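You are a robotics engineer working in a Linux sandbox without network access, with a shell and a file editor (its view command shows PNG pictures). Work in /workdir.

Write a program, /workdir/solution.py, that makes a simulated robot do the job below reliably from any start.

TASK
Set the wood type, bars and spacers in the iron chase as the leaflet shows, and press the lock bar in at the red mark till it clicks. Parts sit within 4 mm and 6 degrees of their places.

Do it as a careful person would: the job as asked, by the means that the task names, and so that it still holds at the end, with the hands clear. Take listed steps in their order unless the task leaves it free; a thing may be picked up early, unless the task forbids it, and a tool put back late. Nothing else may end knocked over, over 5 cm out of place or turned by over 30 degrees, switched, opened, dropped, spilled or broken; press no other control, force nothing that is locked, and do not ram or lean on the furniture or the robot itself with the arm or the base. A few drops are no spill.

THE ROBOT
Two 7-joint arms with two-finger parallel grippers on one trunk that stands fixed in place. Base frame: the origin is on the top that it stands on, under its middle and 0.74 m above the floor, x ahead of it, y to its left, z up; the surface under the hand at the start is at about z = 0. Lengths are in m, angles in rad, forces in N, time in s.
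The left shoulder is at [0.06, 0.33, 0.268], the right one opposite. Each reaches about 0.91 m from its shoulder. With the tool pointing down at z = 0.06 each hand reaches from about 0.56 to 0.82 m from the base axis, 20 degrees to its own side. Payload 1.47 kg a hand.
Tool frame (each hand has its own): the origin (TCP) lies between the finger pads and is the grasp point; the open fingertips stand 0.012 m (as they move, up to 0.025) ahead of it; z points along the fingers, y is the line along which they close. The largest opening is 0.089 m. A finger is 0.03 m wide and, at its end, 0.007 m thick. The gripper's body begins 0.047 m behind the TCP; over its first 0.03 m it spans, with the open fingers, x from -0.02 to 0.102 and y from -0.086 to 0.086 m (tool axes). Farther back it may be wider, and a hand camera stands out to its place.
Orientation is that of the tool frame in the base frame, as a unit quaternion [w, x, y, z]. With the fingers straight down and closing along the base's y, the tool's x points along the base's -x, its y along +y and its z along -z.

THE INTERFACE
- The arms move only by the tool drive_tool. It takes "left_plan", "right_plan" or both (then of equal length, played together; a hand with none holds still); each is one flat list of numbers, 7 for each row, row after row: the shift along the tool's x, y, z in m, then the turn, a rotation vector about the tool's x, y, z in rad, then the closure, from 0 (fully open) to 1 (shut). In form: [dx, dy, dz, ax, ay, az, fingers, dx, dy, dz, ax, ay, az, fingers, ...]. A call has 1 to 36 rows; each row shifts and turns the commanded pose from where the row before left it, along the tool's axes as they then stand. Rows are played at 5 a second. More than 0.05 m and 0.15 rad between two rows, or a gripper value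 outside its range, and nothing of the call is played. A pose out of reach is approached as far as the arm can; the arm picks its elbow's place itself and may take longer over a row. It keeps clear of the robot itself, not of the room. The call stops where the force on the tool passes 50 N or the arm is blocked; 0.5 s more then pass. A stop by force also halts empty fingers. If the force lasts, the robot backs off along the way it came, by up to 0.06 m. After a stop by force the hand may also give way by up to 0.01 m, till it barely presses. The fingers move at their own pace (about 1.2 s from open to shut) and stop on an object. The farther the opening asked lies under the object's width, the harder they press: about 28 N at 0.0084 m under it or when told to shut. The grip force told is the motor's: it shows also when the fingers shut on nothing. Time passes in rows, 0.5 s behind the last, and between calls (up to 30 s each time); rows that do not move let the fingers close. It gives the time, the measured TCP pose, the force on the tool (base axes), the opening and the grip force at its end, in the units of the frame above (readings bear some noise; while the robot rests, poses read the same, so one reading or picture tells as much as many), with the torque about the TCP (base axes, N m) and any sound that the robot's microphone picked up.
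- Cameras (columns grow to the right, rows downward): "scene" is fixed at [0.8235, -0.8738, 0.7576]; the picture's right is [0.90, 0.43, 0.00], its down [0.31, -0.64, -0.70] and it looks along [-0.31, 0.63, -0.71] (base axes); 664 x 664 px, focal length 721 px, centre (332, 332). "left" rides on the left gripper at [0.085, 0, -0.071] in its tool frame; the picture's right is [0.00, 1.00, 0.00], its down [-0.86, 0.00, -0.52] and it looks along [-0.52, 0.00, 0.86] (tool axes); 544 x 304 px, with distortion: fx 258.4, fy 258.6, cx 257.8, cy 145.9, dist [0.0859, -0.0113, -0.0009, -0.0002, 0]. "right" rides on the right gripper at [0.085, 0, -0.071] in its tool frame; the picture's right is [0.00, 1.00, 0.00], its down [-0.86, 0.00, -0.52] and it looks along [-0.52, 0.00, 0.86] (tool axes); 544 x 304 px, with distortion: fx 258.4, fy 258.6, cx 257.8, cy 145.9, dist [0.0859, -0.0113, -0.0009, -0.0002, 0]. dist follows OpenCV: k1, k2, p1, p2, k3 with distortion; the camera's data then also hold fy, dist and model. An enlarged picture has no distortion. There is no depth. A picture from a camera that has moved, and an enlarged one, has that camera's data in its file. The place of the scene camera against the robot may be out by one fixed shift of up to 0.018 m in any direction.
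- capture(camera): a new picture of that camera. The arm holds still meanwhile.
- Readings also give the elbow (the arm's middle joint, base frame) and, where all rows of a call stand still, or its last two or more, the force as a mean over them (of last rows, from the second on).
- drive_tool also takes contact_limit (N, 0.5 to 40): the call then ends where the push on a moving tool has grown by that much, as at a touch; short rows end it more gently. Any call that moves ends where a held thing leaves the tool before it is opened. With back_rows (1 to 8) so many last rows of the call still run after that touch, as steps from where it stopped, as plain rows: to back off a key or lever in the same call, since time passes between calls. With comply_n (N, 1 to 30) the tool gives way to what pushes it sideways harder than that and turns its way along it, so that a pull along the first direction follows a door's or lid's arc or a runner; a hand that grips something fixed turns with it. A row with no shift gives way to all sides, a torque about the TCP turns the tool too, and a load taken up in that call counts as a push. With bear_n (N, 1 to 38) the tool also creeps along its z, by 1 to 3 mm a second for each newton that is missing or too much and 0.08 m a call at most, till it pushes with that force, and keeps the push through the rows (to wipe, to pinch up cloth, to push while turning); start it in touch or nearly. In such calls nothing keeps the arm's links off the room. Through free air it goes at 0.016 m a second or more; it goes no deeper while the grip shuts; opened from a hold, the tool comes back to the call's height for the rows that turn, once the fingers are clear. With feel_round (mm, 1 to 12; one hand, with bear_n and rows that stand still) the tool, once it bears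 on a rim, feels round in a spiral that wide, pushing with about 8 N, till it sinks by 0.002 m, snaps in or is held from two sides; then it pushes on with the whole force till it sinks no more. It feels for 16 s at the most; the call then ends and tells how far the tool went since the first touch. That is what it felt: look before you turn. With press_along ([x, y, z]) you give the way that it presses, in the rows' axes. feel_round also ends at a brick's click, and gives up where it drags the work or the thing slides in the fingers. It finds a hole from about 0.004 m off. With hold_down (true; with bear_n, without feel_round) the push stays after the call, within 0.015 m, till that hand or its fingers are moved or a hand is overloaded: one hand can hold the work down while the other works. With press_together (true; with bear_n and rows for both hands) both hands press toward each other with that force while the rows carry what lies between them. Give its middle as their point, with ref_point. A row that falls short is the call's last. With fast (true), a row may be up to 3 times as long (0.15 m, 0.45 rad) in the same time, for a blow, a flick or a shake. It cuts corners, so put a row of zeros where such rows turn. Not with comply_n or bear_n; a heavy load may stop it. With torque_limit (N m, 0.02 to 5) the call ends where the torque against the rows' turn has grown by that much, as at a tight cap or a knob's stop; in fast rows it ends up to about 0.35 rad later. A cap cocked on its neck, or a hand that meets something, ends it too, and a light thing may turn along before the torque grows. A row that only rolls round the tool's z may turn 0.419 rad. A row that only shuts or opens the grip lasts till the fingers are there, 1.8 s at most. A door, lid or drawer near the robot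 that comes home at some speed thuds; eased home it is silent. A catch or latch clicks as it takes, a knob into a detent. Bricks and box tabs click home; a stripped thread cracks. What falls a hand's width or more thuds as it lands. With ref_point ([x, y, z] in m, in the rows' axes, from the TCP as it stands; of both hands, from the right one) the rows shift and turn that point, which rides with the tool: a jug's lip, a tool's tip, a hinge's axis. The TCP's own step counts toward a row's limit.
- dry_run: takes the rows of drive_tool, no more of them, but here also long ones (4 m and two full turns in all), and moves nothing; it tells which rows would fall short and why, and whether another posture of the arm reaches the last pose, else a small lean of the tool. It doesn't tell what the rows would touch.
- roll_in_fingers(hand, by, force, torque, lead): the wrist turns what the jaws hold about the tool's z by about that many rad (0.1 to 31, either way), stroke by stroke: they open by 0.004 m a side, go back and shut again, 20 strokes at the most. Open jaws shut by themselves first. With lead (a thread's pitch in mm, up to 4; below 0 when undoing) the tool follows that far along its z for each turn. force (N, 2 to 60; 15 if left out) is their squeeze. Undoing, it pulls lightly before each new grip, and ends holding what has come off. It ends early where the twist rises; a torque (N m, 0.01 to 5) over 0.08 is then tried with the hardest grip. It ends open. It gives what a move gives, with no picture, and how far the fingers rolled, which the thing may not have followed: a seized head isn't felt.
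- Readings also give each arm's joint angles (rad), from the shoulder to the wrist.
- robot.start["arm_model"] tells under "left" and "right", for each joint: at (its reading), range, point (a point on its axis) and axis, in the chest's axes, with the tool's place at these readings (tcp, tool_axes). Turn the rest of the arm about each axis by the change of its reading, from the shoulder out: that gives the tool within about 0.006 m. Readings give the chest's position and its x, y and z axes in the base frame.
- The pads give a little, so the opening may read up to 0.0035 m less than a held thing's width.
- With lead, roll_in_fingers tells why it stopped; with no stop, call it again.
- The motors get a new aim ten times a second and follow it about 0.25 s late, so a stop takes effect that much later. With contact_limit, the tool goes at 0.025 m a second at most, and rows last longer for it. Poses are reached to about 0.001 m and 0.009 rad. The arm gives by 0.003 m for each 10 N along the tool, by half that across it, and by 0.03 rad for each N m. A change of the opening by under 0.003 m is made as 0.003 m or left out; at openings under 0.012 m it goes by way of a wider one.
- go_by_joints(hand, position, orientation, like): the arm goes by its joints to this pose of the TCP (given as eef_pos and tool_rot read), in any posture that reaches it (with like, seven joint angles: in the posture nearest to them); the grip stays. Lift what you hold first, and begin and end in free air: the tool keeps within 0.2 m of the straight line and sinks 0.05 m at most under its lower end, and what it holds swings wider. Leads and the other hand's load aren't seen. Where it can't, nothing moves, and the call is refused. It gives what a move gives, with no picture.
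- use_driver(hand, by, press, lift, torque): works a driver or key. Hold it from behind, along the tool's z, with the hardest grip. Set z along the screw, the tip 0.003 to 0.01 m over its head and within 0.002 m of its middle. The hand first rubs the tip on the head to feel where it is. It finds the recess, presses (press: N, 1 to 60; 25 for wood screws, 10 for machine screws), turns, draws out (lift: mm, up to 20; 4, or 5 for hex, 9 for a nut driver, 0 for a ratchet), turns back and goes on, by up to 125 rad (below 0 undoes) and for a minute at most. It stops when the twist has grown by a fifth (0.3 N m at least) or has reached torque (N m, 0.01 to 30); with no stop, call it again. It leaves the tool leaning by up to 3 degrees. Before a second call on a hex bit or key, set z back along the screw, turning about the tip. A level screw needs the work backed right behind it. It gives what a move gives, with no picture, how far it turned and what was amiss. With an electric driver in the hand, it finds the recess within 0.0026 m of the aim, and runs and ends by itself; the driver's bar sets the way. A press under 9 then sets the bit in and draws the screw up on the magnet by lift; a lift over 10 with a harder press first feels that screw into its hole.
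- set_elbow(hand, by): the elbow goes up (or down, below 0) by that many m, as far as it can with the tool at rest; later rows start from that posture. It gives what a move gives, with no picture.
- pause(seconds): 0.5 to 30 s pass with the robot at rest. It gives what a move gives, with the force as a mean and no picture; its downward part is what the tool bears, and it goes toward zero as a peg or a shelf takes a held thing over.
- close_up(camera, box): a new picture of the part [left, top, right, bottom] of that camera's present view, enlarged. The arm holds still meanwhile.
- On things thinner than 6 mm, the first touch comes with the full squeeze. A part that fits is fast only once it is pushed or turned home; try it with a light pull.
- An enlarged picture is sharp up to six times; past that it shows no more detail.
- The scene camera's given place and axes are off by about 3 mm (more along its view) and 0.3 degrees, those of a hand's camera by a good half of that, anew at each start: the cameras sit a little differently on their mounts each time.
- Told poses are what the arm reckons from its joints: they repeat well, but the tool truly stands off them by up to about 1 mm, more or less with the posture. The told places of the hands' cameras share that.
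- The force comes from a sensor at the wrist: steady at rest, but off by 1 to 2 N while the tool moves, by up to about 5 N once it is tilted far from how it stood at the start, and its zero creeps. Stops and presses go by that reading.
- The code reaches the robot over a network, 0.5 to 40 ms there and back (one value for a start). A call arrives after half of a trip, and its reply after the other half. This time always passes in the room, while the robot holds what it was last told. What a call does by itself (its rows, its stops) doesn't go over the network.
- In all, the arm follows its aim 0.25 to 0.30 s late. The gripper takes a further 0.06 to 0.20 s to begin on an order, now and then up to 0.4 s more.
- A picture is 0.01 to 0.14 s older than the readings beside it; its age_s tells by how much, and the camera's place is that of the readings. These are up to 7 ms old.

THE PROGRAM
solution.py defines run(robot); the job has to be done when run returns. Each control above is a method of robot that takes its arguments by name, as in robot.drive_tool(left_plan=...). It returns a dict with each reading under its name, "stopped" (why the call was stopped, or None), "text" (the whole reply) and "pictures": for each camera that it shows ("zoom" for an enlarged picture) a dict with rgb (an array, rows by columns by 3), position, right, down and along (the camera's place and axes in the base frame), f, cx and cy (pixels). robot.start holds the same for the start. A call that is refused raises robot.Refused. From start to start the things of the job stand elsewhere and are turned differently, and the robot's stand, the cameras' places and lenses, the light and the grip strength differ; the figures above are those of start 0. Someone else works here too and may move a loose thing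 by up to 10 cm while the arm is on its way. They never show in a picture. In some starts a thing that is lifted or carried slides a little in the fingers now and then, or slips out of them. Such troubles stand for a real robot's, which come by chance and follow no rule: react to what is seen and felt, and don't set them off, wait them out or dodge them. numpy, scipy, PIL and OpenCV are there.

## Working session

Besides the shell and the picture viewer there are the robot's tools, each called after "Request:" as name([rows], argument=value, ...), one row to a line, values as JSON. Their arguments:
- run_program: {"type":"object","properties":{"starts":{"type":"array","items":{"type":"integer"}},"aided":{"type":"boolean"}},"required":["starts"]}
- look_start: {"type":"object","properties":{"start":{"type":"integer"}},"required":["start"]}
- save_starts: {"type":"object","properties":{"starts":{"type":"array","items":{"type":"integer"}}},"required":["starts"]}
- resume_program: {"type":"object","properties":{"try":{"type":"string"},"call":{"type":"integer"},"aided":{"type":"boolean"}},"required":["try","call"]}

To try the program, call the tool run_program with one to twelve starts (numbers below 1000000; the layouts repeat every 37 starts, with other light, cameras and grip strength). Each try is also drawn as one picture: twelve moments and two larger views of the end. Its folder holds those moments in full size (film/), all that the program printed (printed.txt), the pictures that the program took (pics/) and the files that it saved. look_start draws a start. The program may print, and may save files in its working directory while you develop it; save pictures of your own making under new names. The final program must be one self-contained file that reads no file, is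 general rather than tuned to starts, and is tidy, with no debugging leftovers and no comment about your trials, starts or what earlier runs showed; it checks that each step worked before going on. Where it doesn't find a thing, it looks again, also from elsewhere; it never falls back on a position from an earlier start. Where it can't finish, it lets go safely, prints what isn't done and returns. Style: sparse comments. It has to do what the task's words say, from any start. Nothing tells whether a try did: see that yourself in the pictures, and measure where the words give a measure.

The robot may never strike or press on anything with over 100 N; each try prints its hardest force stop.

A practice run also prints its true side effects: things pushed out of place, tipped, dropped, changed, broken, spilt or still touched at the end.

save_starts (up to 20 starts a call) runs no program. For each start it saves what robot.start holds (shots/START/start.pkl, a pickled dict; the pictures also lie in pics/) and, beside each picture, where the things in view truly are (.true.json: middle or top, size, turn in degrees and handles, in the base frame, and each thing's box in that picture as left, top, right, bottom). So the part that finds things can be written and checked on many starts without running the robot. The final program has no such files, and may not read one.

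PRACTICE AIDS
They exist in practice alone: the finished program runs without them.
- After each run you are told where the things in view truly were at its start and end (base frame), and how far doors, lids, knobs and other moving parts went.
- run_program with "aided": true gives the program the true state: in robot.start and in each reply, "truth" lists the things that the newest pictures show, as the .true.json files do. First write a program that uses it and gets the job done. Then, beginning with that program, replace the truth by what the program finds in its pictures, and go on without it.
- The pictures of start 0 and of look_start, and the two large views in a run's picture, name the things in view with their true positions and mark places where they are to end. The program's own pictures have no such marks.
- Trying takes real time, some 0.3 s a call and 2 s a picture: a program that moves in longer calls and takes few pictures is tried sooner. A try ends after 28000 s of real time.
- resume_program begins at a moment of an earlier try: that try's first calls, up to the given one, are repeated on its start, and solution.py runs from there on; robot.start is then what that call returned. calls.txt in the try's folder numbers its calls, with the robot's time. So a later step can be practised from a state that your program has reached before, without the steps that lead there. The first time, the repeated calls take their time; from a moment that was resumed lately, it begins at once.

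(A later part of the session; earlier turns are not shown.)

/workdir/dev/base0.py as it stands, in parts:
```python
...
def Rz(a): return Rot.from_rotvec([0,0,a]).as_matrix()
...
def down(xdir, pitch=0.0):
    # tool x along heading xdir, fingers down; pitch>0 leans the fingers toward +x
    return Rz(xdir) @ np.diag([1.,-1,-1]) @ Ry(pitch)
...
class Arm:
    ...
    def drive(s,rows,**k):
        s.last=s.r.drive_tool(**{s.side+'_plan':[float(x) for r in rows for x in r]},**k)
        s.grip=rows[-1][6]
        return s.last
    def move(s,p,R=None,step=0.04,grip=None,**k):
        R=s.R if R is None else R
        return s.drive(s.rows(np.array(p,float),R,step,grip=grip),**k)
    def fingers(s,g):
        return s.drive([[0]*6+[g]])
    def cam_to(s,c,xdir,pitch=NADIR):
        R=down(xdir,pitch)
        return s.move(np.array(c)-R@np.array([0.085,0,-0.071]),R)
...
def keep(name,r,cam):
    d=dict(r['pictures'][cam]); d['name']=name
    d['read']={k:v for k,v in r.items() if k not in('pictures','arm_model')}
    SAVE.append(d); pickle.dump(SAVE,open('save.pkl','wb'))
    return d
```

View /workdir/pics/a.png

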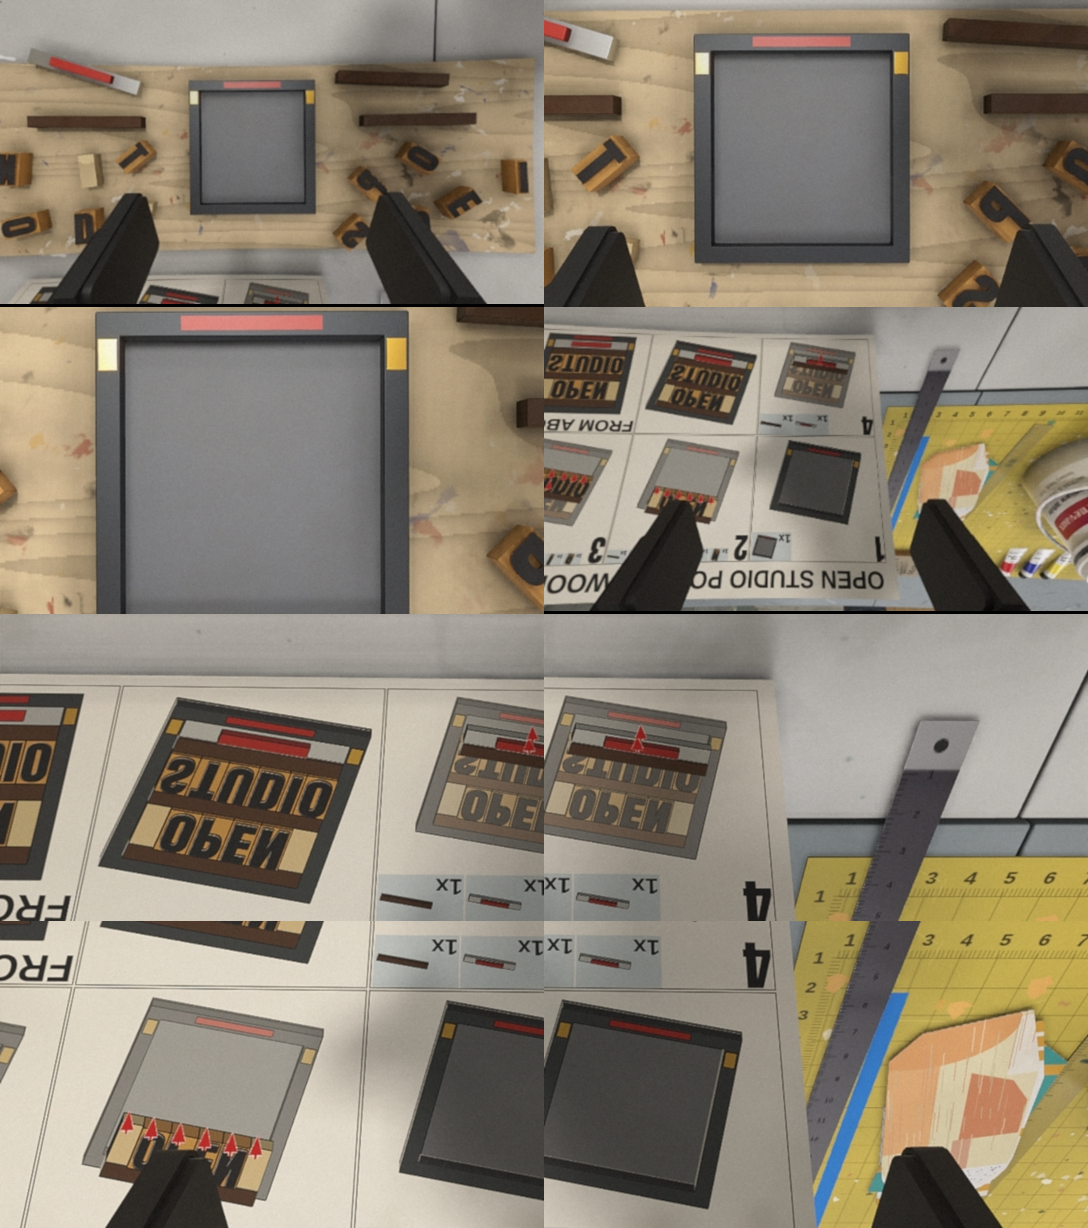

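```bash
cd /workdir; cat >> dev/base0.py <<'EOF'
def proj(d,P):
    P=np.asarray(P,float)-d['position']
    z=P@d['along']
    return np.stack([d['cx']+d['f']*(P@d['right'])/z, d['cy']+d.get('fy',d['f'])*(P@d['down'])/z],-1)
def hand_cam(A):
    R=A.R
    return dict(position=A.p+R@np.array([0.085,0,-0.071]),right=R[:,1],down=R@np.array([-0.857,0,-0.516]),along=R@np.array([-0.516,0,0.857]),f=258.4,cx=257.8,cy=145.9)
def zoom(robot,cam,d,P,half,name):
    u=proj(d,P); z=(np.asarray(P)-d['position'])@d['along']; h=half*d['f']/z
    W,H=(664,664) if cam=='scene' else (544,304)
    hw=h*W/H
    b=[max(0,u[0]-hw),max(0,u[1]-h),min(W,u[0]+hw),min(H,u[1]+h)]
    r=robot.close_up(camera=cam,box=[int(round(x)) for x in b])
    return keep(name,r,'zoom')
EOF
cat > dev/e2.py <<'EOF'
def run(robot):
    L=Arm(robot,'left'); A=Arm(robot,'right')
    T=robot.start['truth']; sc=robot.start['pictures']['scene']
    A.last=L.move([0.30,0.25,0.42])
    A.cam_to([0.51,-0.31,0.30],np.radians(-100))
    for t in T:
        c=np.array(t['centre'])
        if t['name']=='furniture bar' and c[0]<0.6: continue
        far=np.hypot(c[0]-0.06,c[1]+0.33)>0.66
        half=0.085 if 'bar' in t['name'] else 0.035
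        r=A.cam_to(c+[0,0,0.24],np.radians(-100) if not far else np.radians(-140))
        print(t['name'],A.p,A.q,r['stopped'])
        zoom(robot,'right',hand_cam(A),c,half,t['name'])
    C=np.array([0.51,-0.31,0.02])
    for h in (-135,-45,45):
        A.cam_to(C+[0,0,0.30],np.radians(h)); print(A.p,A.q)
        zoom(robot,'right',hand_cam(A),C,0.11,'chase')
        A.cam_to(C+Rz(np.radians(h))@[0.15,0,0.25],np.radians(h),0); print(A.p,A.q)
        zoom(robot,'right',hand_cam(A),C,0.10,'chase')
    A.move([0.35,-0.55,0.15],down(np.radians(-45)))
    for g in (0,0.2,0.4,0.5,0.6,0.7,0.8,1.0):
        A.move([0.35,-0.55,0.035],down(np.radians(-45))); A.fingers(g); p0=A.p
        r=A.drive([[0,0,0.003,0,0,0,g]]*13,contact_limit=4)
        print(g,p0,A.p,A.w,A.F,r['stopped'])
        if g==0: print(r['text'])
        if g in(0,0.5,1.0):
            zoom(robot,'scene',sc,A.p+[0,0,0.04],0.08,'grip')
            keep('gripview',robot.capture(camera='right'),'right')
    A.move([0.35,-0.55,0.15])
EOF
cat dev/base0.py dev/e2.py > solution.py; cat > dev/mont.py <<'EOF'
import pickle,sys
from PIL import Image
import numpy as np
def montage(ims,out,cols=3,scale=1.0):
    w=max(i.shape[1] for i in ims);h=max(i.shape[0] for i in ims)
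    rows=(len(ims)+cols-1)//cols
    W=Image.new('RGB',(w*cols,h*rows))
    for k,i in enumerate(ims): W.paste(Image.fromarray(np.ascontiguousarray(i).astype(np.uint8)),(w*(k%cols),h*(k//cols)))
    if scale!=1: W=W.resize((int(W.width*scale),int(W.height*scale)),Image.LANCZOS)
    W.save(out)
if __name__=='__main__':
    S=pickle.load(open(sys.argv[1]+'/save.pkl','rb'))
    sel=eval(sys.argv[2]); 
    montage([S[i]['rgb'] for i in sel],'pics/a.png',int(sys.argv[3]) if len(sys.argv)>3 else 3)
EOF
```

```text
(no output)
```

Request:
run_program(starts=[0], aided=true)

```text
start 0: the program ran to its end; ended at 86 s after 74 calls; force stops 0; side effects: none; picture: runs/004_start0/film.png
truly, at the start (base frame, m): furniture bar middle [0.331, -0.178, 0.018], turned -45.0 degrees; blank spacer middle [0.696, -0.371, 0.018], turned -145.0 degrees; poster letter o middle [0.811, -0.46, 0.021], turned -123.0 degrees; poster letter p middle [0.442, -0.162, 0.021], turned 179.0 degrees; poster letter e middle [0.375, -0.059, 0.021], turned -102.0 degrees; poster letter n middle [0.769, -0.525, 0.021], turned -48.0 degrees; blank spacer middle [0.703, -0.454, 0.018], turned -39.0 degrees; furniture bar middle [0.656, -0.503, 0.018], turned -45.0 degrees; poster letter s middle [0.506, -0.129, 0.021], turned 88.0 degrees; poster letter t middle [0.645, -0.423, 0.021], turned 84.0 degrees; poster letter u middle [0.435, -0.077, 0.021], turned -41.0 degrees; poster letter d middle [0.757, -0.4, 0.021], turned -42.0 degrees; poster letter i middle [0.298, -0.034, 0.021], turned 137.0 degrees; poster letter o middle [0.368, -0.139, 0.021], turned -168.0 degrees; furniture bar middle [0.315, -0.244, 0.018], turned 131.0 degrees; lock bar middle [0.608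, -0.553, 0.02], turned -62.0 degrees
truly, at the end (base frame, m): furniture bar middle [0.331, -0.178, 0.018], turned -45.0 degrees; blank spacer middle [0.696, -0.371, 0.018], turned -145.0 degrees; poster letter o middle [0.811, -0.46, 0.021], turned -123.0 degrees; poster letter p middle [0.442, -0.162, 0.021], turned 179.0 degrees; poster letter e middle [0.375, -0.059, 0.021], turned -102.0 degrees; poster letter n middle [0.769, -0.525, 0.021], turned -48.0 degrees; blank spacer middle [0.703, -0.454, 0.018], turned -39.0 degrees; furniture bar middle [0.656, -0.503, 0.018], turned -45.0 degrees; poster letter s middle [0.506, -0.129, 0.021], turned 88.0 degrees; poster letter t middle [0.645, -0.423, 0.021], turned 84.0 degrees; poster letter u middle [0.435, -0.077, 0.021], turned -41.0 degrees; poster letter d middle [0.757, -0.4, 0.021], turned -42.0 degrees; poster letter i middle [0.298, -0.034, 0.021], turned 137.0 degrees; poster letter o middle [0.368, -0.139, 0.021], turned -168.0 degrees; furniture bar middle [0.315, -0.244, 0.018], turned 131.0 degrees; lock bar middle [0.608, -0.553, 0.02], turned -62.0 degrees
0, 0.01]
left_grip_width: 0.0888
left_finger_force: 0.1
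left_joint angles: [0.517, -0.696, -0.106, 2.075, -0.07, 1.758, -2.719]
left_elbow: [-0.0661, 0.4081, 0.5261]
right_eef_pos: [0.3498, -0.5501, 0.0119]
right_tool_rot: [0.002, 0.924, -0.383, -0.001]
right_contact_force: [-0.1, -0.2, 0.8]
right_torque: [0.0, -0.01, -0.01]
right_grip_width: 0.0888
right_finger_force: 0.1
right_joint angles: [-0.387, 0.145, -0.246, 2.634, 0.089, 0.368, 0.075]
right_elbow: [0.1412, -0.3773, 0.5509]
right joints allow a turn about the tool's z of: [3.665, -3.316]
chest position: [-0.0001, -0.0001, 0.268]
chest axes: [[1.0, 0.0, 0.0], [0.0, 1.0, 0.0], [0.0, 0.0, 1.0]]
stopped in row 10 (right hand): the force on the tool changed by as much as was asked; the commanded pose now lies on the row's line, as far along as the tool got
0.2 [ 0.3492 -0.55    0.0346] [ 0.3496 -0.5502  0.0181] 0.0708 [ 0.  -0.5  0.6] stopped in row 8 (right hand): the force on the tool changed by as much as was asked; the commanded pose now lies on the row's line, as far along as the tool got
0.4 [ 0.3503 -0.5496  0.0347] [ 0.3508 -0.5499  0.022 ] 0.0528 [0.7 0.1 0.8] stopped in row 6 (right hand): the force on the tool changed by as much as was asked; the commanded pose now lies on the row's line, as far along as the tool got
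0.5 [ 0.3488 -0.5496  0.0349] [ 0.349  -0.5496  0.0234] 0.044 [-0.3  0.1  1. ] stopped in row 6 (right hand): the force on the tool changed by as much as was asked; the commanded pose now lies on the row's line, as far along as the tool got
0.6 [ 0.35   -0.5496  0.0341] [ 0.3504 -0.5498  0.0239] 0.036 [ 0.4 -0.2  0.4] stopped in row 5 (right hand): the force on the tool changed by as much as was asked; the commanded pose now lies on the row's line, as far along as the tool got
0.7 [ 0.3495 -0.5507  0.0349] [ 0.3499 -0.5504  0.0246] 0.0268 [0.3 0.  0.6] stopped in row 5 (right hand): the force on the tool changed by as much as was asked; the commanded pose now lies on the row's line, as far along as the tool got
0.8 [ 0.3493 -0.5501  0.0347] [ 0.35   -0.5499  0.025 ] 0.018 [0.2 0.1 0.2] stopped in row 5 (right hand): the force on the tool changed by as much as was asked; the commanded pose now lies on the row's line, as far along as the tool got
1.0 [ 0.3499 -0.5504  0.0341] [ 0.3498 -0.5506  0.0242] 0.0 [ 0.3 -0.1  0.6] stopped in row 5 (right hand): the force on the tool changed by as much as was asked; the commanded pose now lies on the row's line, as far along as the tool got
```

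```bash
cd /workdir; head -32 runs/004_start0/printed.txt | cut -c1-200; python3 dev/mont.py runs/004_start0 "range(14)" 3; cp pics/a.png pics/b.png;  python3 dev/mont.py runs/004_start0 "range(14,20)" 3; cp pics/a.png pics/c.png; python3 dev/mont.py runs/004_start0 "[20,22,24,21,23,25]" 3
```

```text
blank spacer [ 0.7013 -0.336   0.1535] [-0.204  0.969  0.759  1.028 -1.054  1.681  2.22 ] None
poster letter o [ 0.7268 -0.3549  0.1543] [ 0.016  1.236  0.66   0.428 -1.082  1.847  2.086] None
poster letter p [ 0.4474 -0.1259  0.156 ] [-0.262  0.559  1.115  1.854 -0.733  1.616  2.855] None
poster letter e [ 0.3822 -0.0232  0.1558] [ 0.103  0.585  0.983  1.735 -0.611  1.655  3.014] None
poster letter n [ 0.6844 -0.3738  0.1552] [ 0.033  1.204  0.293  0.403 -0.653  1.944  2.334] None
blank spacer [ 0.7093 -0.4177  0.1522] [-0.134  0.852  0.323  1.091 -0.768  1.454  2.023] None
furniture bar [ 0.6621 -0.4667  0.1546] [-0.274  0.641  0.321  1.44  -0.757  1.286  2.039] None
poster letter s [ 0.5145 -0.0938  0.1546] [ 0.213  0.599  0.572  1.529 -0.614  1.597  2.667] None
poster letter t [ 0.6506 -0.3875  0.1559] [-0.173  0.621  0.365  1.464 -0.738  1.367  2.155] None
poster letter u [ 0.4411 -0.0415  0.1562] [ 0.286  0.541  0.646  1.628 -0.546  1.606  2.82 ] None
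poster letter d [ 0.6697 -0.2661  0.1549] [ 0.185  1.182  0.297  0.436 -0.602  1.974  2.454] None
poster letter i [0.3038 0.0027 0.155 ] [ 0.36   0.407  0.784  1.852 -0.398  1.56   3.049] None
poster letter o [ 0.3758 -0.1035  0.156 ] [ 0.14   0.22   0.695  2.04  -0.405  1.435  2.758] None
lock bar [ 0.6149 -0.5175  0.1548] [-0.365  0.487  0.271  1.676 -0.737  1.148  1.99 ] None
[ 0.5335 -0.2843  0.2157] [-0.049  0.431  0.367  1.536 -0.391  1.698  2.731]
[ 0.4649 -0.354   0.1979] [-0.312 -0.183  0.243  2.323  0.052  0.997  2.251]
[ 0.4839 -0.2864  0.2164] [-0.112 -0.311  0.375  2.492 -0.532  0.735  1.407]
[ 0.5567 -0.3559  0.1989] [-0.168  0.117  0.119  1.988 -0.012  1.035  0.745]
[ 0.484  -0.336   0.2155] [ 0.012 -0.332 -0.176  2.538  0.607  0.691 -1.382]
[ 0.5558 -0.2632  0.1983] [ 0.049  0.131  0.089  1.972 -0.014  1.042 -0.639]
0 [ 0.3494 -0.5498  0.0354] [ 0.3498 -0.5501  0.0119] 0.0888 [-0.1 -0.2  0.8] stopped in row 10 (right hand): the force on the tool changed by as much as was asked; the commanded pose now lies on the 
clock: 59.6
left_eef_pos: [0.2996, 0.2499, 0.4197]
left_tool_rot: [0.0, 0.0, 1.0, 0.0]
left_contact_force: [0.0, -0.3, 0.3]
left_torque: [0.05, 0.0, 0.01]
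left_grip_width: 0.0888
left_finger_force: 0.1
left_joint angles: [0.517, -0.696, -0.106, 2.075, -0.07, 1.758, -2.719]
left_elbow: [-0.0661, 0.4081, 0.5261]
right_eef_pos: [0.3498, -0.5501, 0.0119]
right_tool_rot: [0.002, 0.924, -0.383, -0.001]
```

View /workdir/pics/b.png

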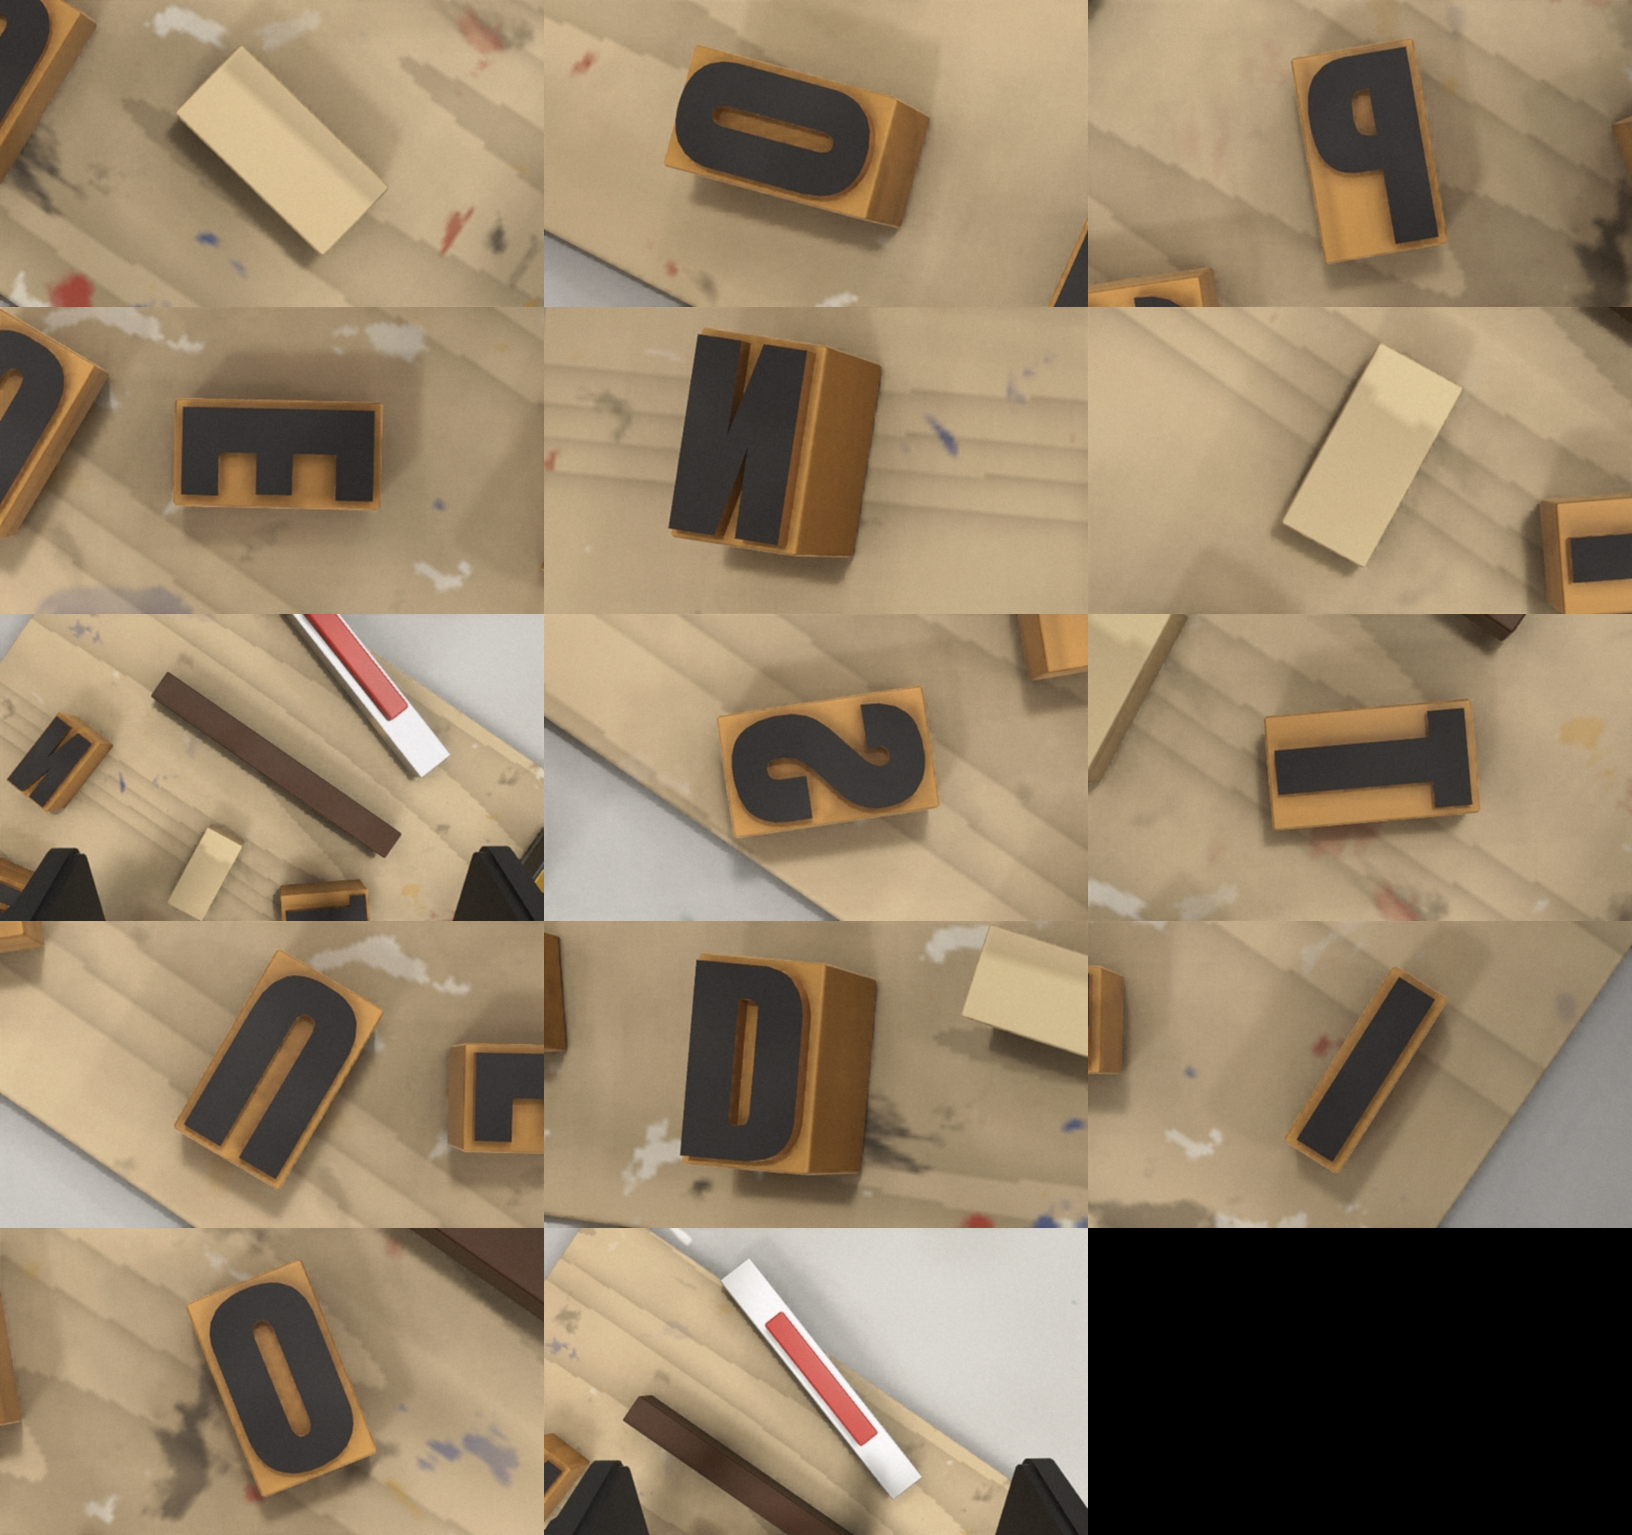

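View /workdir/pics/c.png

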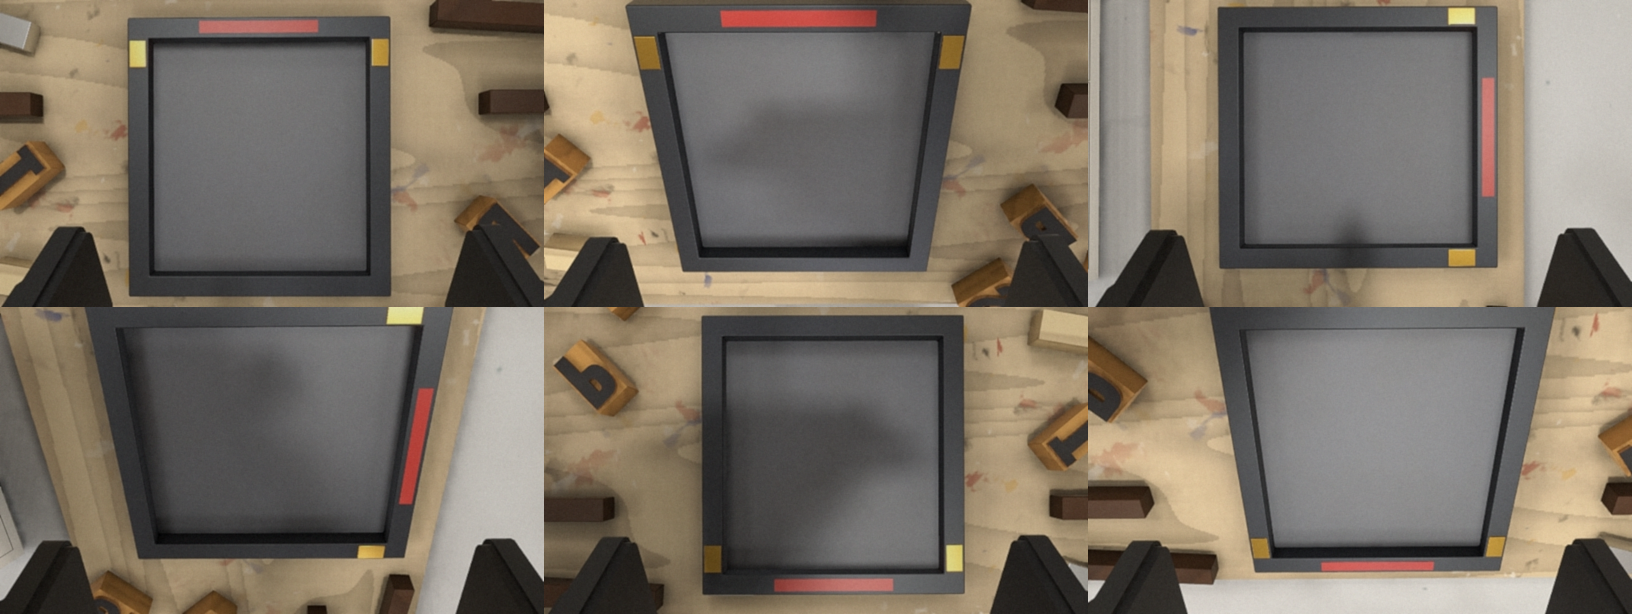

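View /workdir/pics/a.png

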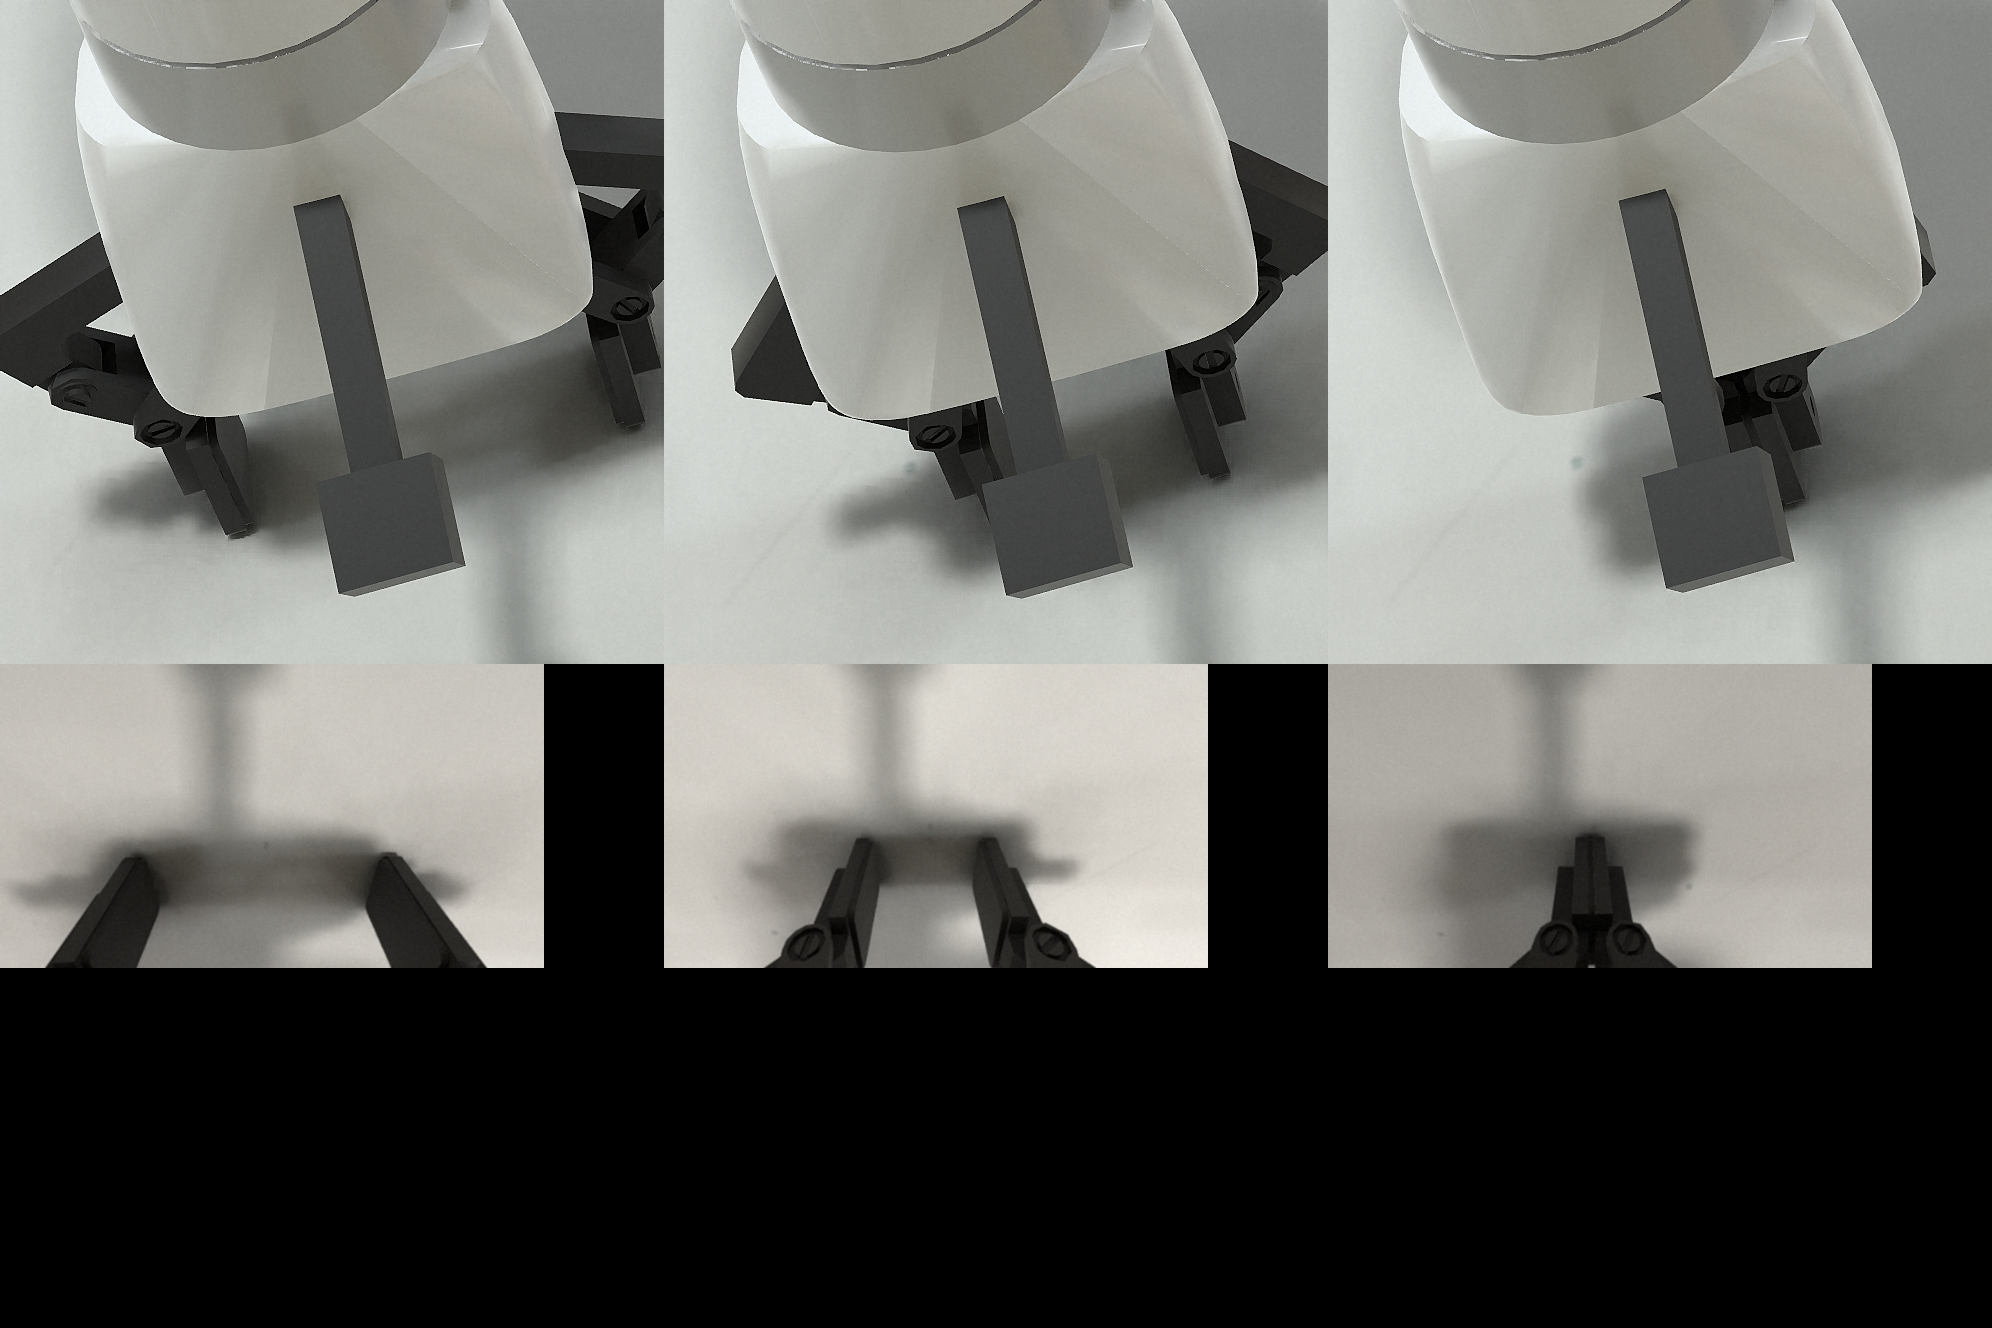

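```bash
cd /workdir; cat > dev/fit0.py <<'EOF'
import sys; sys.path.insert(0,'dev')
from base0 import *
from scipy.optimize import least_squares
from scipy.ndimage import map_coordinates, gaussian_filter
from mont import montage
S=pickle.load(open('runs/004_start0/save.pkl','rb'))
V=S[14:20]
def corr(d,c):
    Rc=np.stack([d['right'],d['down'],d['along']],1)
    e=dict(d); e['position']=d['position']+Rc@c[:3]; R2=Rc@Rot.from_rotvec(c[3:6]).as_matrix()
    e['right'],e['down'],e['along']=R2.T
    return e
def rect(x0,x1,y0,y1,z): 
    P=np.array([[x0,y0,z],[x1,y0,z],[x1,y1,z],[x0,y1,z]]); return [(P[i],P[(i+1)%4]) for i in range(4)]
names='x y yaw zt wo ho wi hi zf rx ry0 ry1 bx0 bx1 by0 by1'.split()
def model(p):
    x,y,yaw,zt,wo,ho,wi,hi,zf,rx,ry0,ry1,bx0,bx1,by0,by1=p[:16]
    E=rect(-wo,wo,-ho,ho,zt)+rect(-wi,wi,-hi,hi,zt)+rect(-wi,wi,-hi,hi,zf)+rect(-rx,rx,ry0,ry1,zt)+rect(bx0,bx1,by0,by1,zt)+rect(-bx1,-bx0,by0,by1,zt)
    return np.array(E)@Rz(yaw).T+[x,y,0]
p=np.array([0.5125,-0.3135,-np.pi/4,0.027,0.089,0.095,0.075,0.081,0.012,0.04,-0.0925,-0.084,0.076,0.087,-0.08,-0.062,0,0,0,0,0,0])
def back(d,u,v,z):
    r=d['along']+d['right']*(u-d['cx'])/d['f']+d['down']*(v-d['cy'])/d['f']
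    return d['position']+r*(z-d['position'][2])/r[2]
ims=[]
for d in V[::2]:
    # rectified
    g=np.arange(-0.11,0.11,0.00025); X,Y=np.meshgrid(g,-g)
    P=np.stack([X,Y,0*X+0.027],-1)@Rz(-np.pi/4).T+[0.5125,-0.3135,0]
    uv=proj(d,P).astype(np.float32)-0.5
    ims.append(cv2.remap(d['rgb'],uv[...,0],uv[...,1],cv2.INTER_CUBIC))
montage(ims,'pics/a.png',3,0.6)
for d in V: print(d['position'],d['f'],d['cx'],d['cy'],d['rgb'].shape)
pts=[[(129,18),(390,16),(390,296),(130,295)],None,[(1497-1088,267),(1497-1088,7),(1219-1088,7),(1219-1088,267)],None,[(963-544,594-307),(703-544,594-307),(703-544,316-307),(963-544,316-307)]]
for d,q in zip(V,pts):
    if q:
        P=np.array([back(d,u,v,0.027) for u,v in q]); print(P.mean(0),np.linalg.norm(P-np.roll(P,1,0),axis=1))
EOF
python3 dev/fit0.py
```

```text
[ 0.5067 -0.3091  0.3221] 425.0 271.5 150.9 (307, 544, 3)
[ 0.4041 -0.4142  0.2709] 450.8 272.2 156.6 (307, 544, 3)
[ 0.5102 -0.3121  0.3229] 425.0 275.3 154.1 (307, 544, 3)
[ 0.6158 -0.4164  0.2717] 450.8 269.1 153.2 (307, 544, 3)
[ 0.5088 -0.3093  0.3225] 425.0 272.3 154.1 (307, 544, 3)
[ 0.6155 -0.2029  0.2714] 450.8 270.7 153.2 (307, 544, 3)
[ 0.5163 -0.3135  0.027 ] [0.1927 0.1813 0.1941 0.1806]
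[ 0.5171 -0.317   0.027 ] [0.1941 0.1813 0.1928 0.1805]
[ 0.5196 -0.3163  0.027 ] [0.1935 0.1811 0.1931 0.1805]
```

```bash
cd /workdir; cat >> dev/fit0.py <<'EOF'
p[0:2]=0.5175,-0.315; p[4]=0.0905; p[5]=0.0968
def measure(d,img,E,rng):
    out=[]
    for k,(a,b) in enumerate(E):
        n=int(np.linalg.norm(b-a)/0.004)+2
        t=np.linspace(0.12,0.88,n); P=a+t[:,None]*(b-a)
        uv=proj(d,P); tn=uv[-1]-uv[0]; tn/=np.linalg.norm(tn); nr=np.array([-tn[1],tn[0]])
        if 4<=k<12:
            # visibility of floor edges / sign
            pass
        s=np.arange(-rng,rng+.01,0.25)
        Q=uv[:,None]+s[None,:,None]*nr
        ok=(Q[...,0].min(1)>2)&(Q[...,0].max(1)<541)&(Q[...,1].min(1)>2)&(Q[...,1].max(1)<304)
        prof=np.stack([map_coordinates(img[...,c],[Q[...,1]-0.5,Q[...,0]-0.5],order=1) for c in range(3)],-1)
        g=np.linalg.norm(np.gradient(prof,axis=1),axis=-1)
        j=g.argmax(1)
        for i in np.where(ok&(j>0)&(j<len(s)-1))[0]:
            out.append((k,t[i],*(uv[i]+s[j[i]]*nr),*nr))
    return np.array(out)
imgs=[gaussian_filter(d['rgb'].astype(float),(0.7,0.7,0)) for d in V]
full=np.concatenate([p,np.zeros(6*6)])
def cams(x): return [dict(corr(d,x[16:22]+x[22+6*i:28+6*i])) for i,d in enumerate(V)]
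for it,rng in enumerate([7,6,4,3,2,1.5,1.5]):
    E=model(full); M=[]
    for d,im in zip(cams(full),imgs):
        m=measure(d,im,E,rng)
        keepm=np.ones(len(m),bool)
        for k in range(8,12):
            a,b=E[k]; nin=np.cross([0,0,1],b-a)
            if it<2 or (d['position']-a)@nin<=0: keepm&=m[:,0]!=k
        for k in range(0,4):
            a,b=E[k]; nin=np.cross([0,0,1],b-a)
            if (d['position']-a)@nin<=0: keepm&=m[:,0]!=k
        if it<2: keepm&=~((m[:,0]>=4)&(m[:,0]<8))
        M.append(m[keepm])
    def res(x):
        E=model(x); r=[]
        for d,m in zip(cams(x),M):
            k=m[:,0].astype(int); P=E[k,0]+m[:,1:2]*(E[k,1]-E[k,0])
            r.append(((proj(d,P)-m[:,2:4])*m[:,4:6]).sum(1))
        return np.concatenate(r+[x[16:19]/0.002,x[19:22]/0.003,x[22:].reshape(6,6)[:,:3].ravel()/0.0002,x[22:].reshape(6,6)[:,3:].ravel()/0.0005,(x[:16]-p[:16])/0.01])
    o=least_squares(res,full,loss='soft_l1',f_scale=0.3,x_scale=1e-3); full=o.x
    print(rng,np.median(np.abs(o.fun)))
print({n:round(v*1000,2) for n,v in zip(names,full)},np.degrees(full[2])); print(full[16:22]*1000); print(full[22:].reshape(6,6)*1000)
ims=[]
for d,m in zip(cams(full),M):
    im=cv2.resize(d['rgb'],None,fx=2,fy=2,interpolation=cv2.INTER_CUBIC)
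    for a,b in model(full):
        u=(proj(d,np.array([a,b]))*2-0.5)*16
        cv2.line(im,tuple(u[0].astype(int)),tuple(u[1].astype(int)),(0,255,0),1,cv2.LINE_AA,4)
    ims.append(im[:,150:950])
montage(ims[:4],'pics/a.png',2)
pickle.dump(full,open('dev/fit0.pkl','wb'))
EOF
python3 dev/fit0.py | tail -16
```

```text
[ 0.5196 -0.3163  0.027 ] [0.1935 0.1811 0.1931 0.1805]
7 0.2956240578481755
6 0.30804713396483885
4 0.40918774825869364
3 0.26600217359659384
2 0.27265660178179096
1.5 0.25569267208983754
1.5 0.2516819128187854
{'x': np.float64(518.34), 'y': np.float64(-314.75), 'yaw': np.float64(-781.1), 'zt': np.float64(29.34), 'wo': np.float64(90.52), 'ho': np.float64(96.5), 'wi': np.float64(76.39), 'hi': np.float64(82.27), 'zf': np.float64(16.65), 'rx': np.float64(41.13), 'ry0': np.float64(-94.09), 'ry1': np.float64(-82.39), 'bx0': np.float64(77.87), 'bx1': np.float64(90.59), 'by0': np.float64(-80.58), 'by1': np.float64(-62.33)} -44.75395480320533
[-1.8806 -0.1368 -0.1275 -1.2912 -0.7213  0.0075]
[[-0.0514 -0.0245  0.1349  0.0494 -0.3128 -0.0666]
 [ 0.0867 -0.1758 -0.1848 -2.2896  0.1229  0.0296]
 [-0.4508  0.1125  0.024  -0.0414 -0.1045  0.0829]
 [-0.0527  0.1007 -0.0731 -0.0855 -0.0444 -0.5307]
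 [ 0.0572 -0.052  -0.0288  1.2706  0.1359  0.093 ]
 [ 0.0578  0.0133  0.0972  0.05    0.0556  0.0252]]
```

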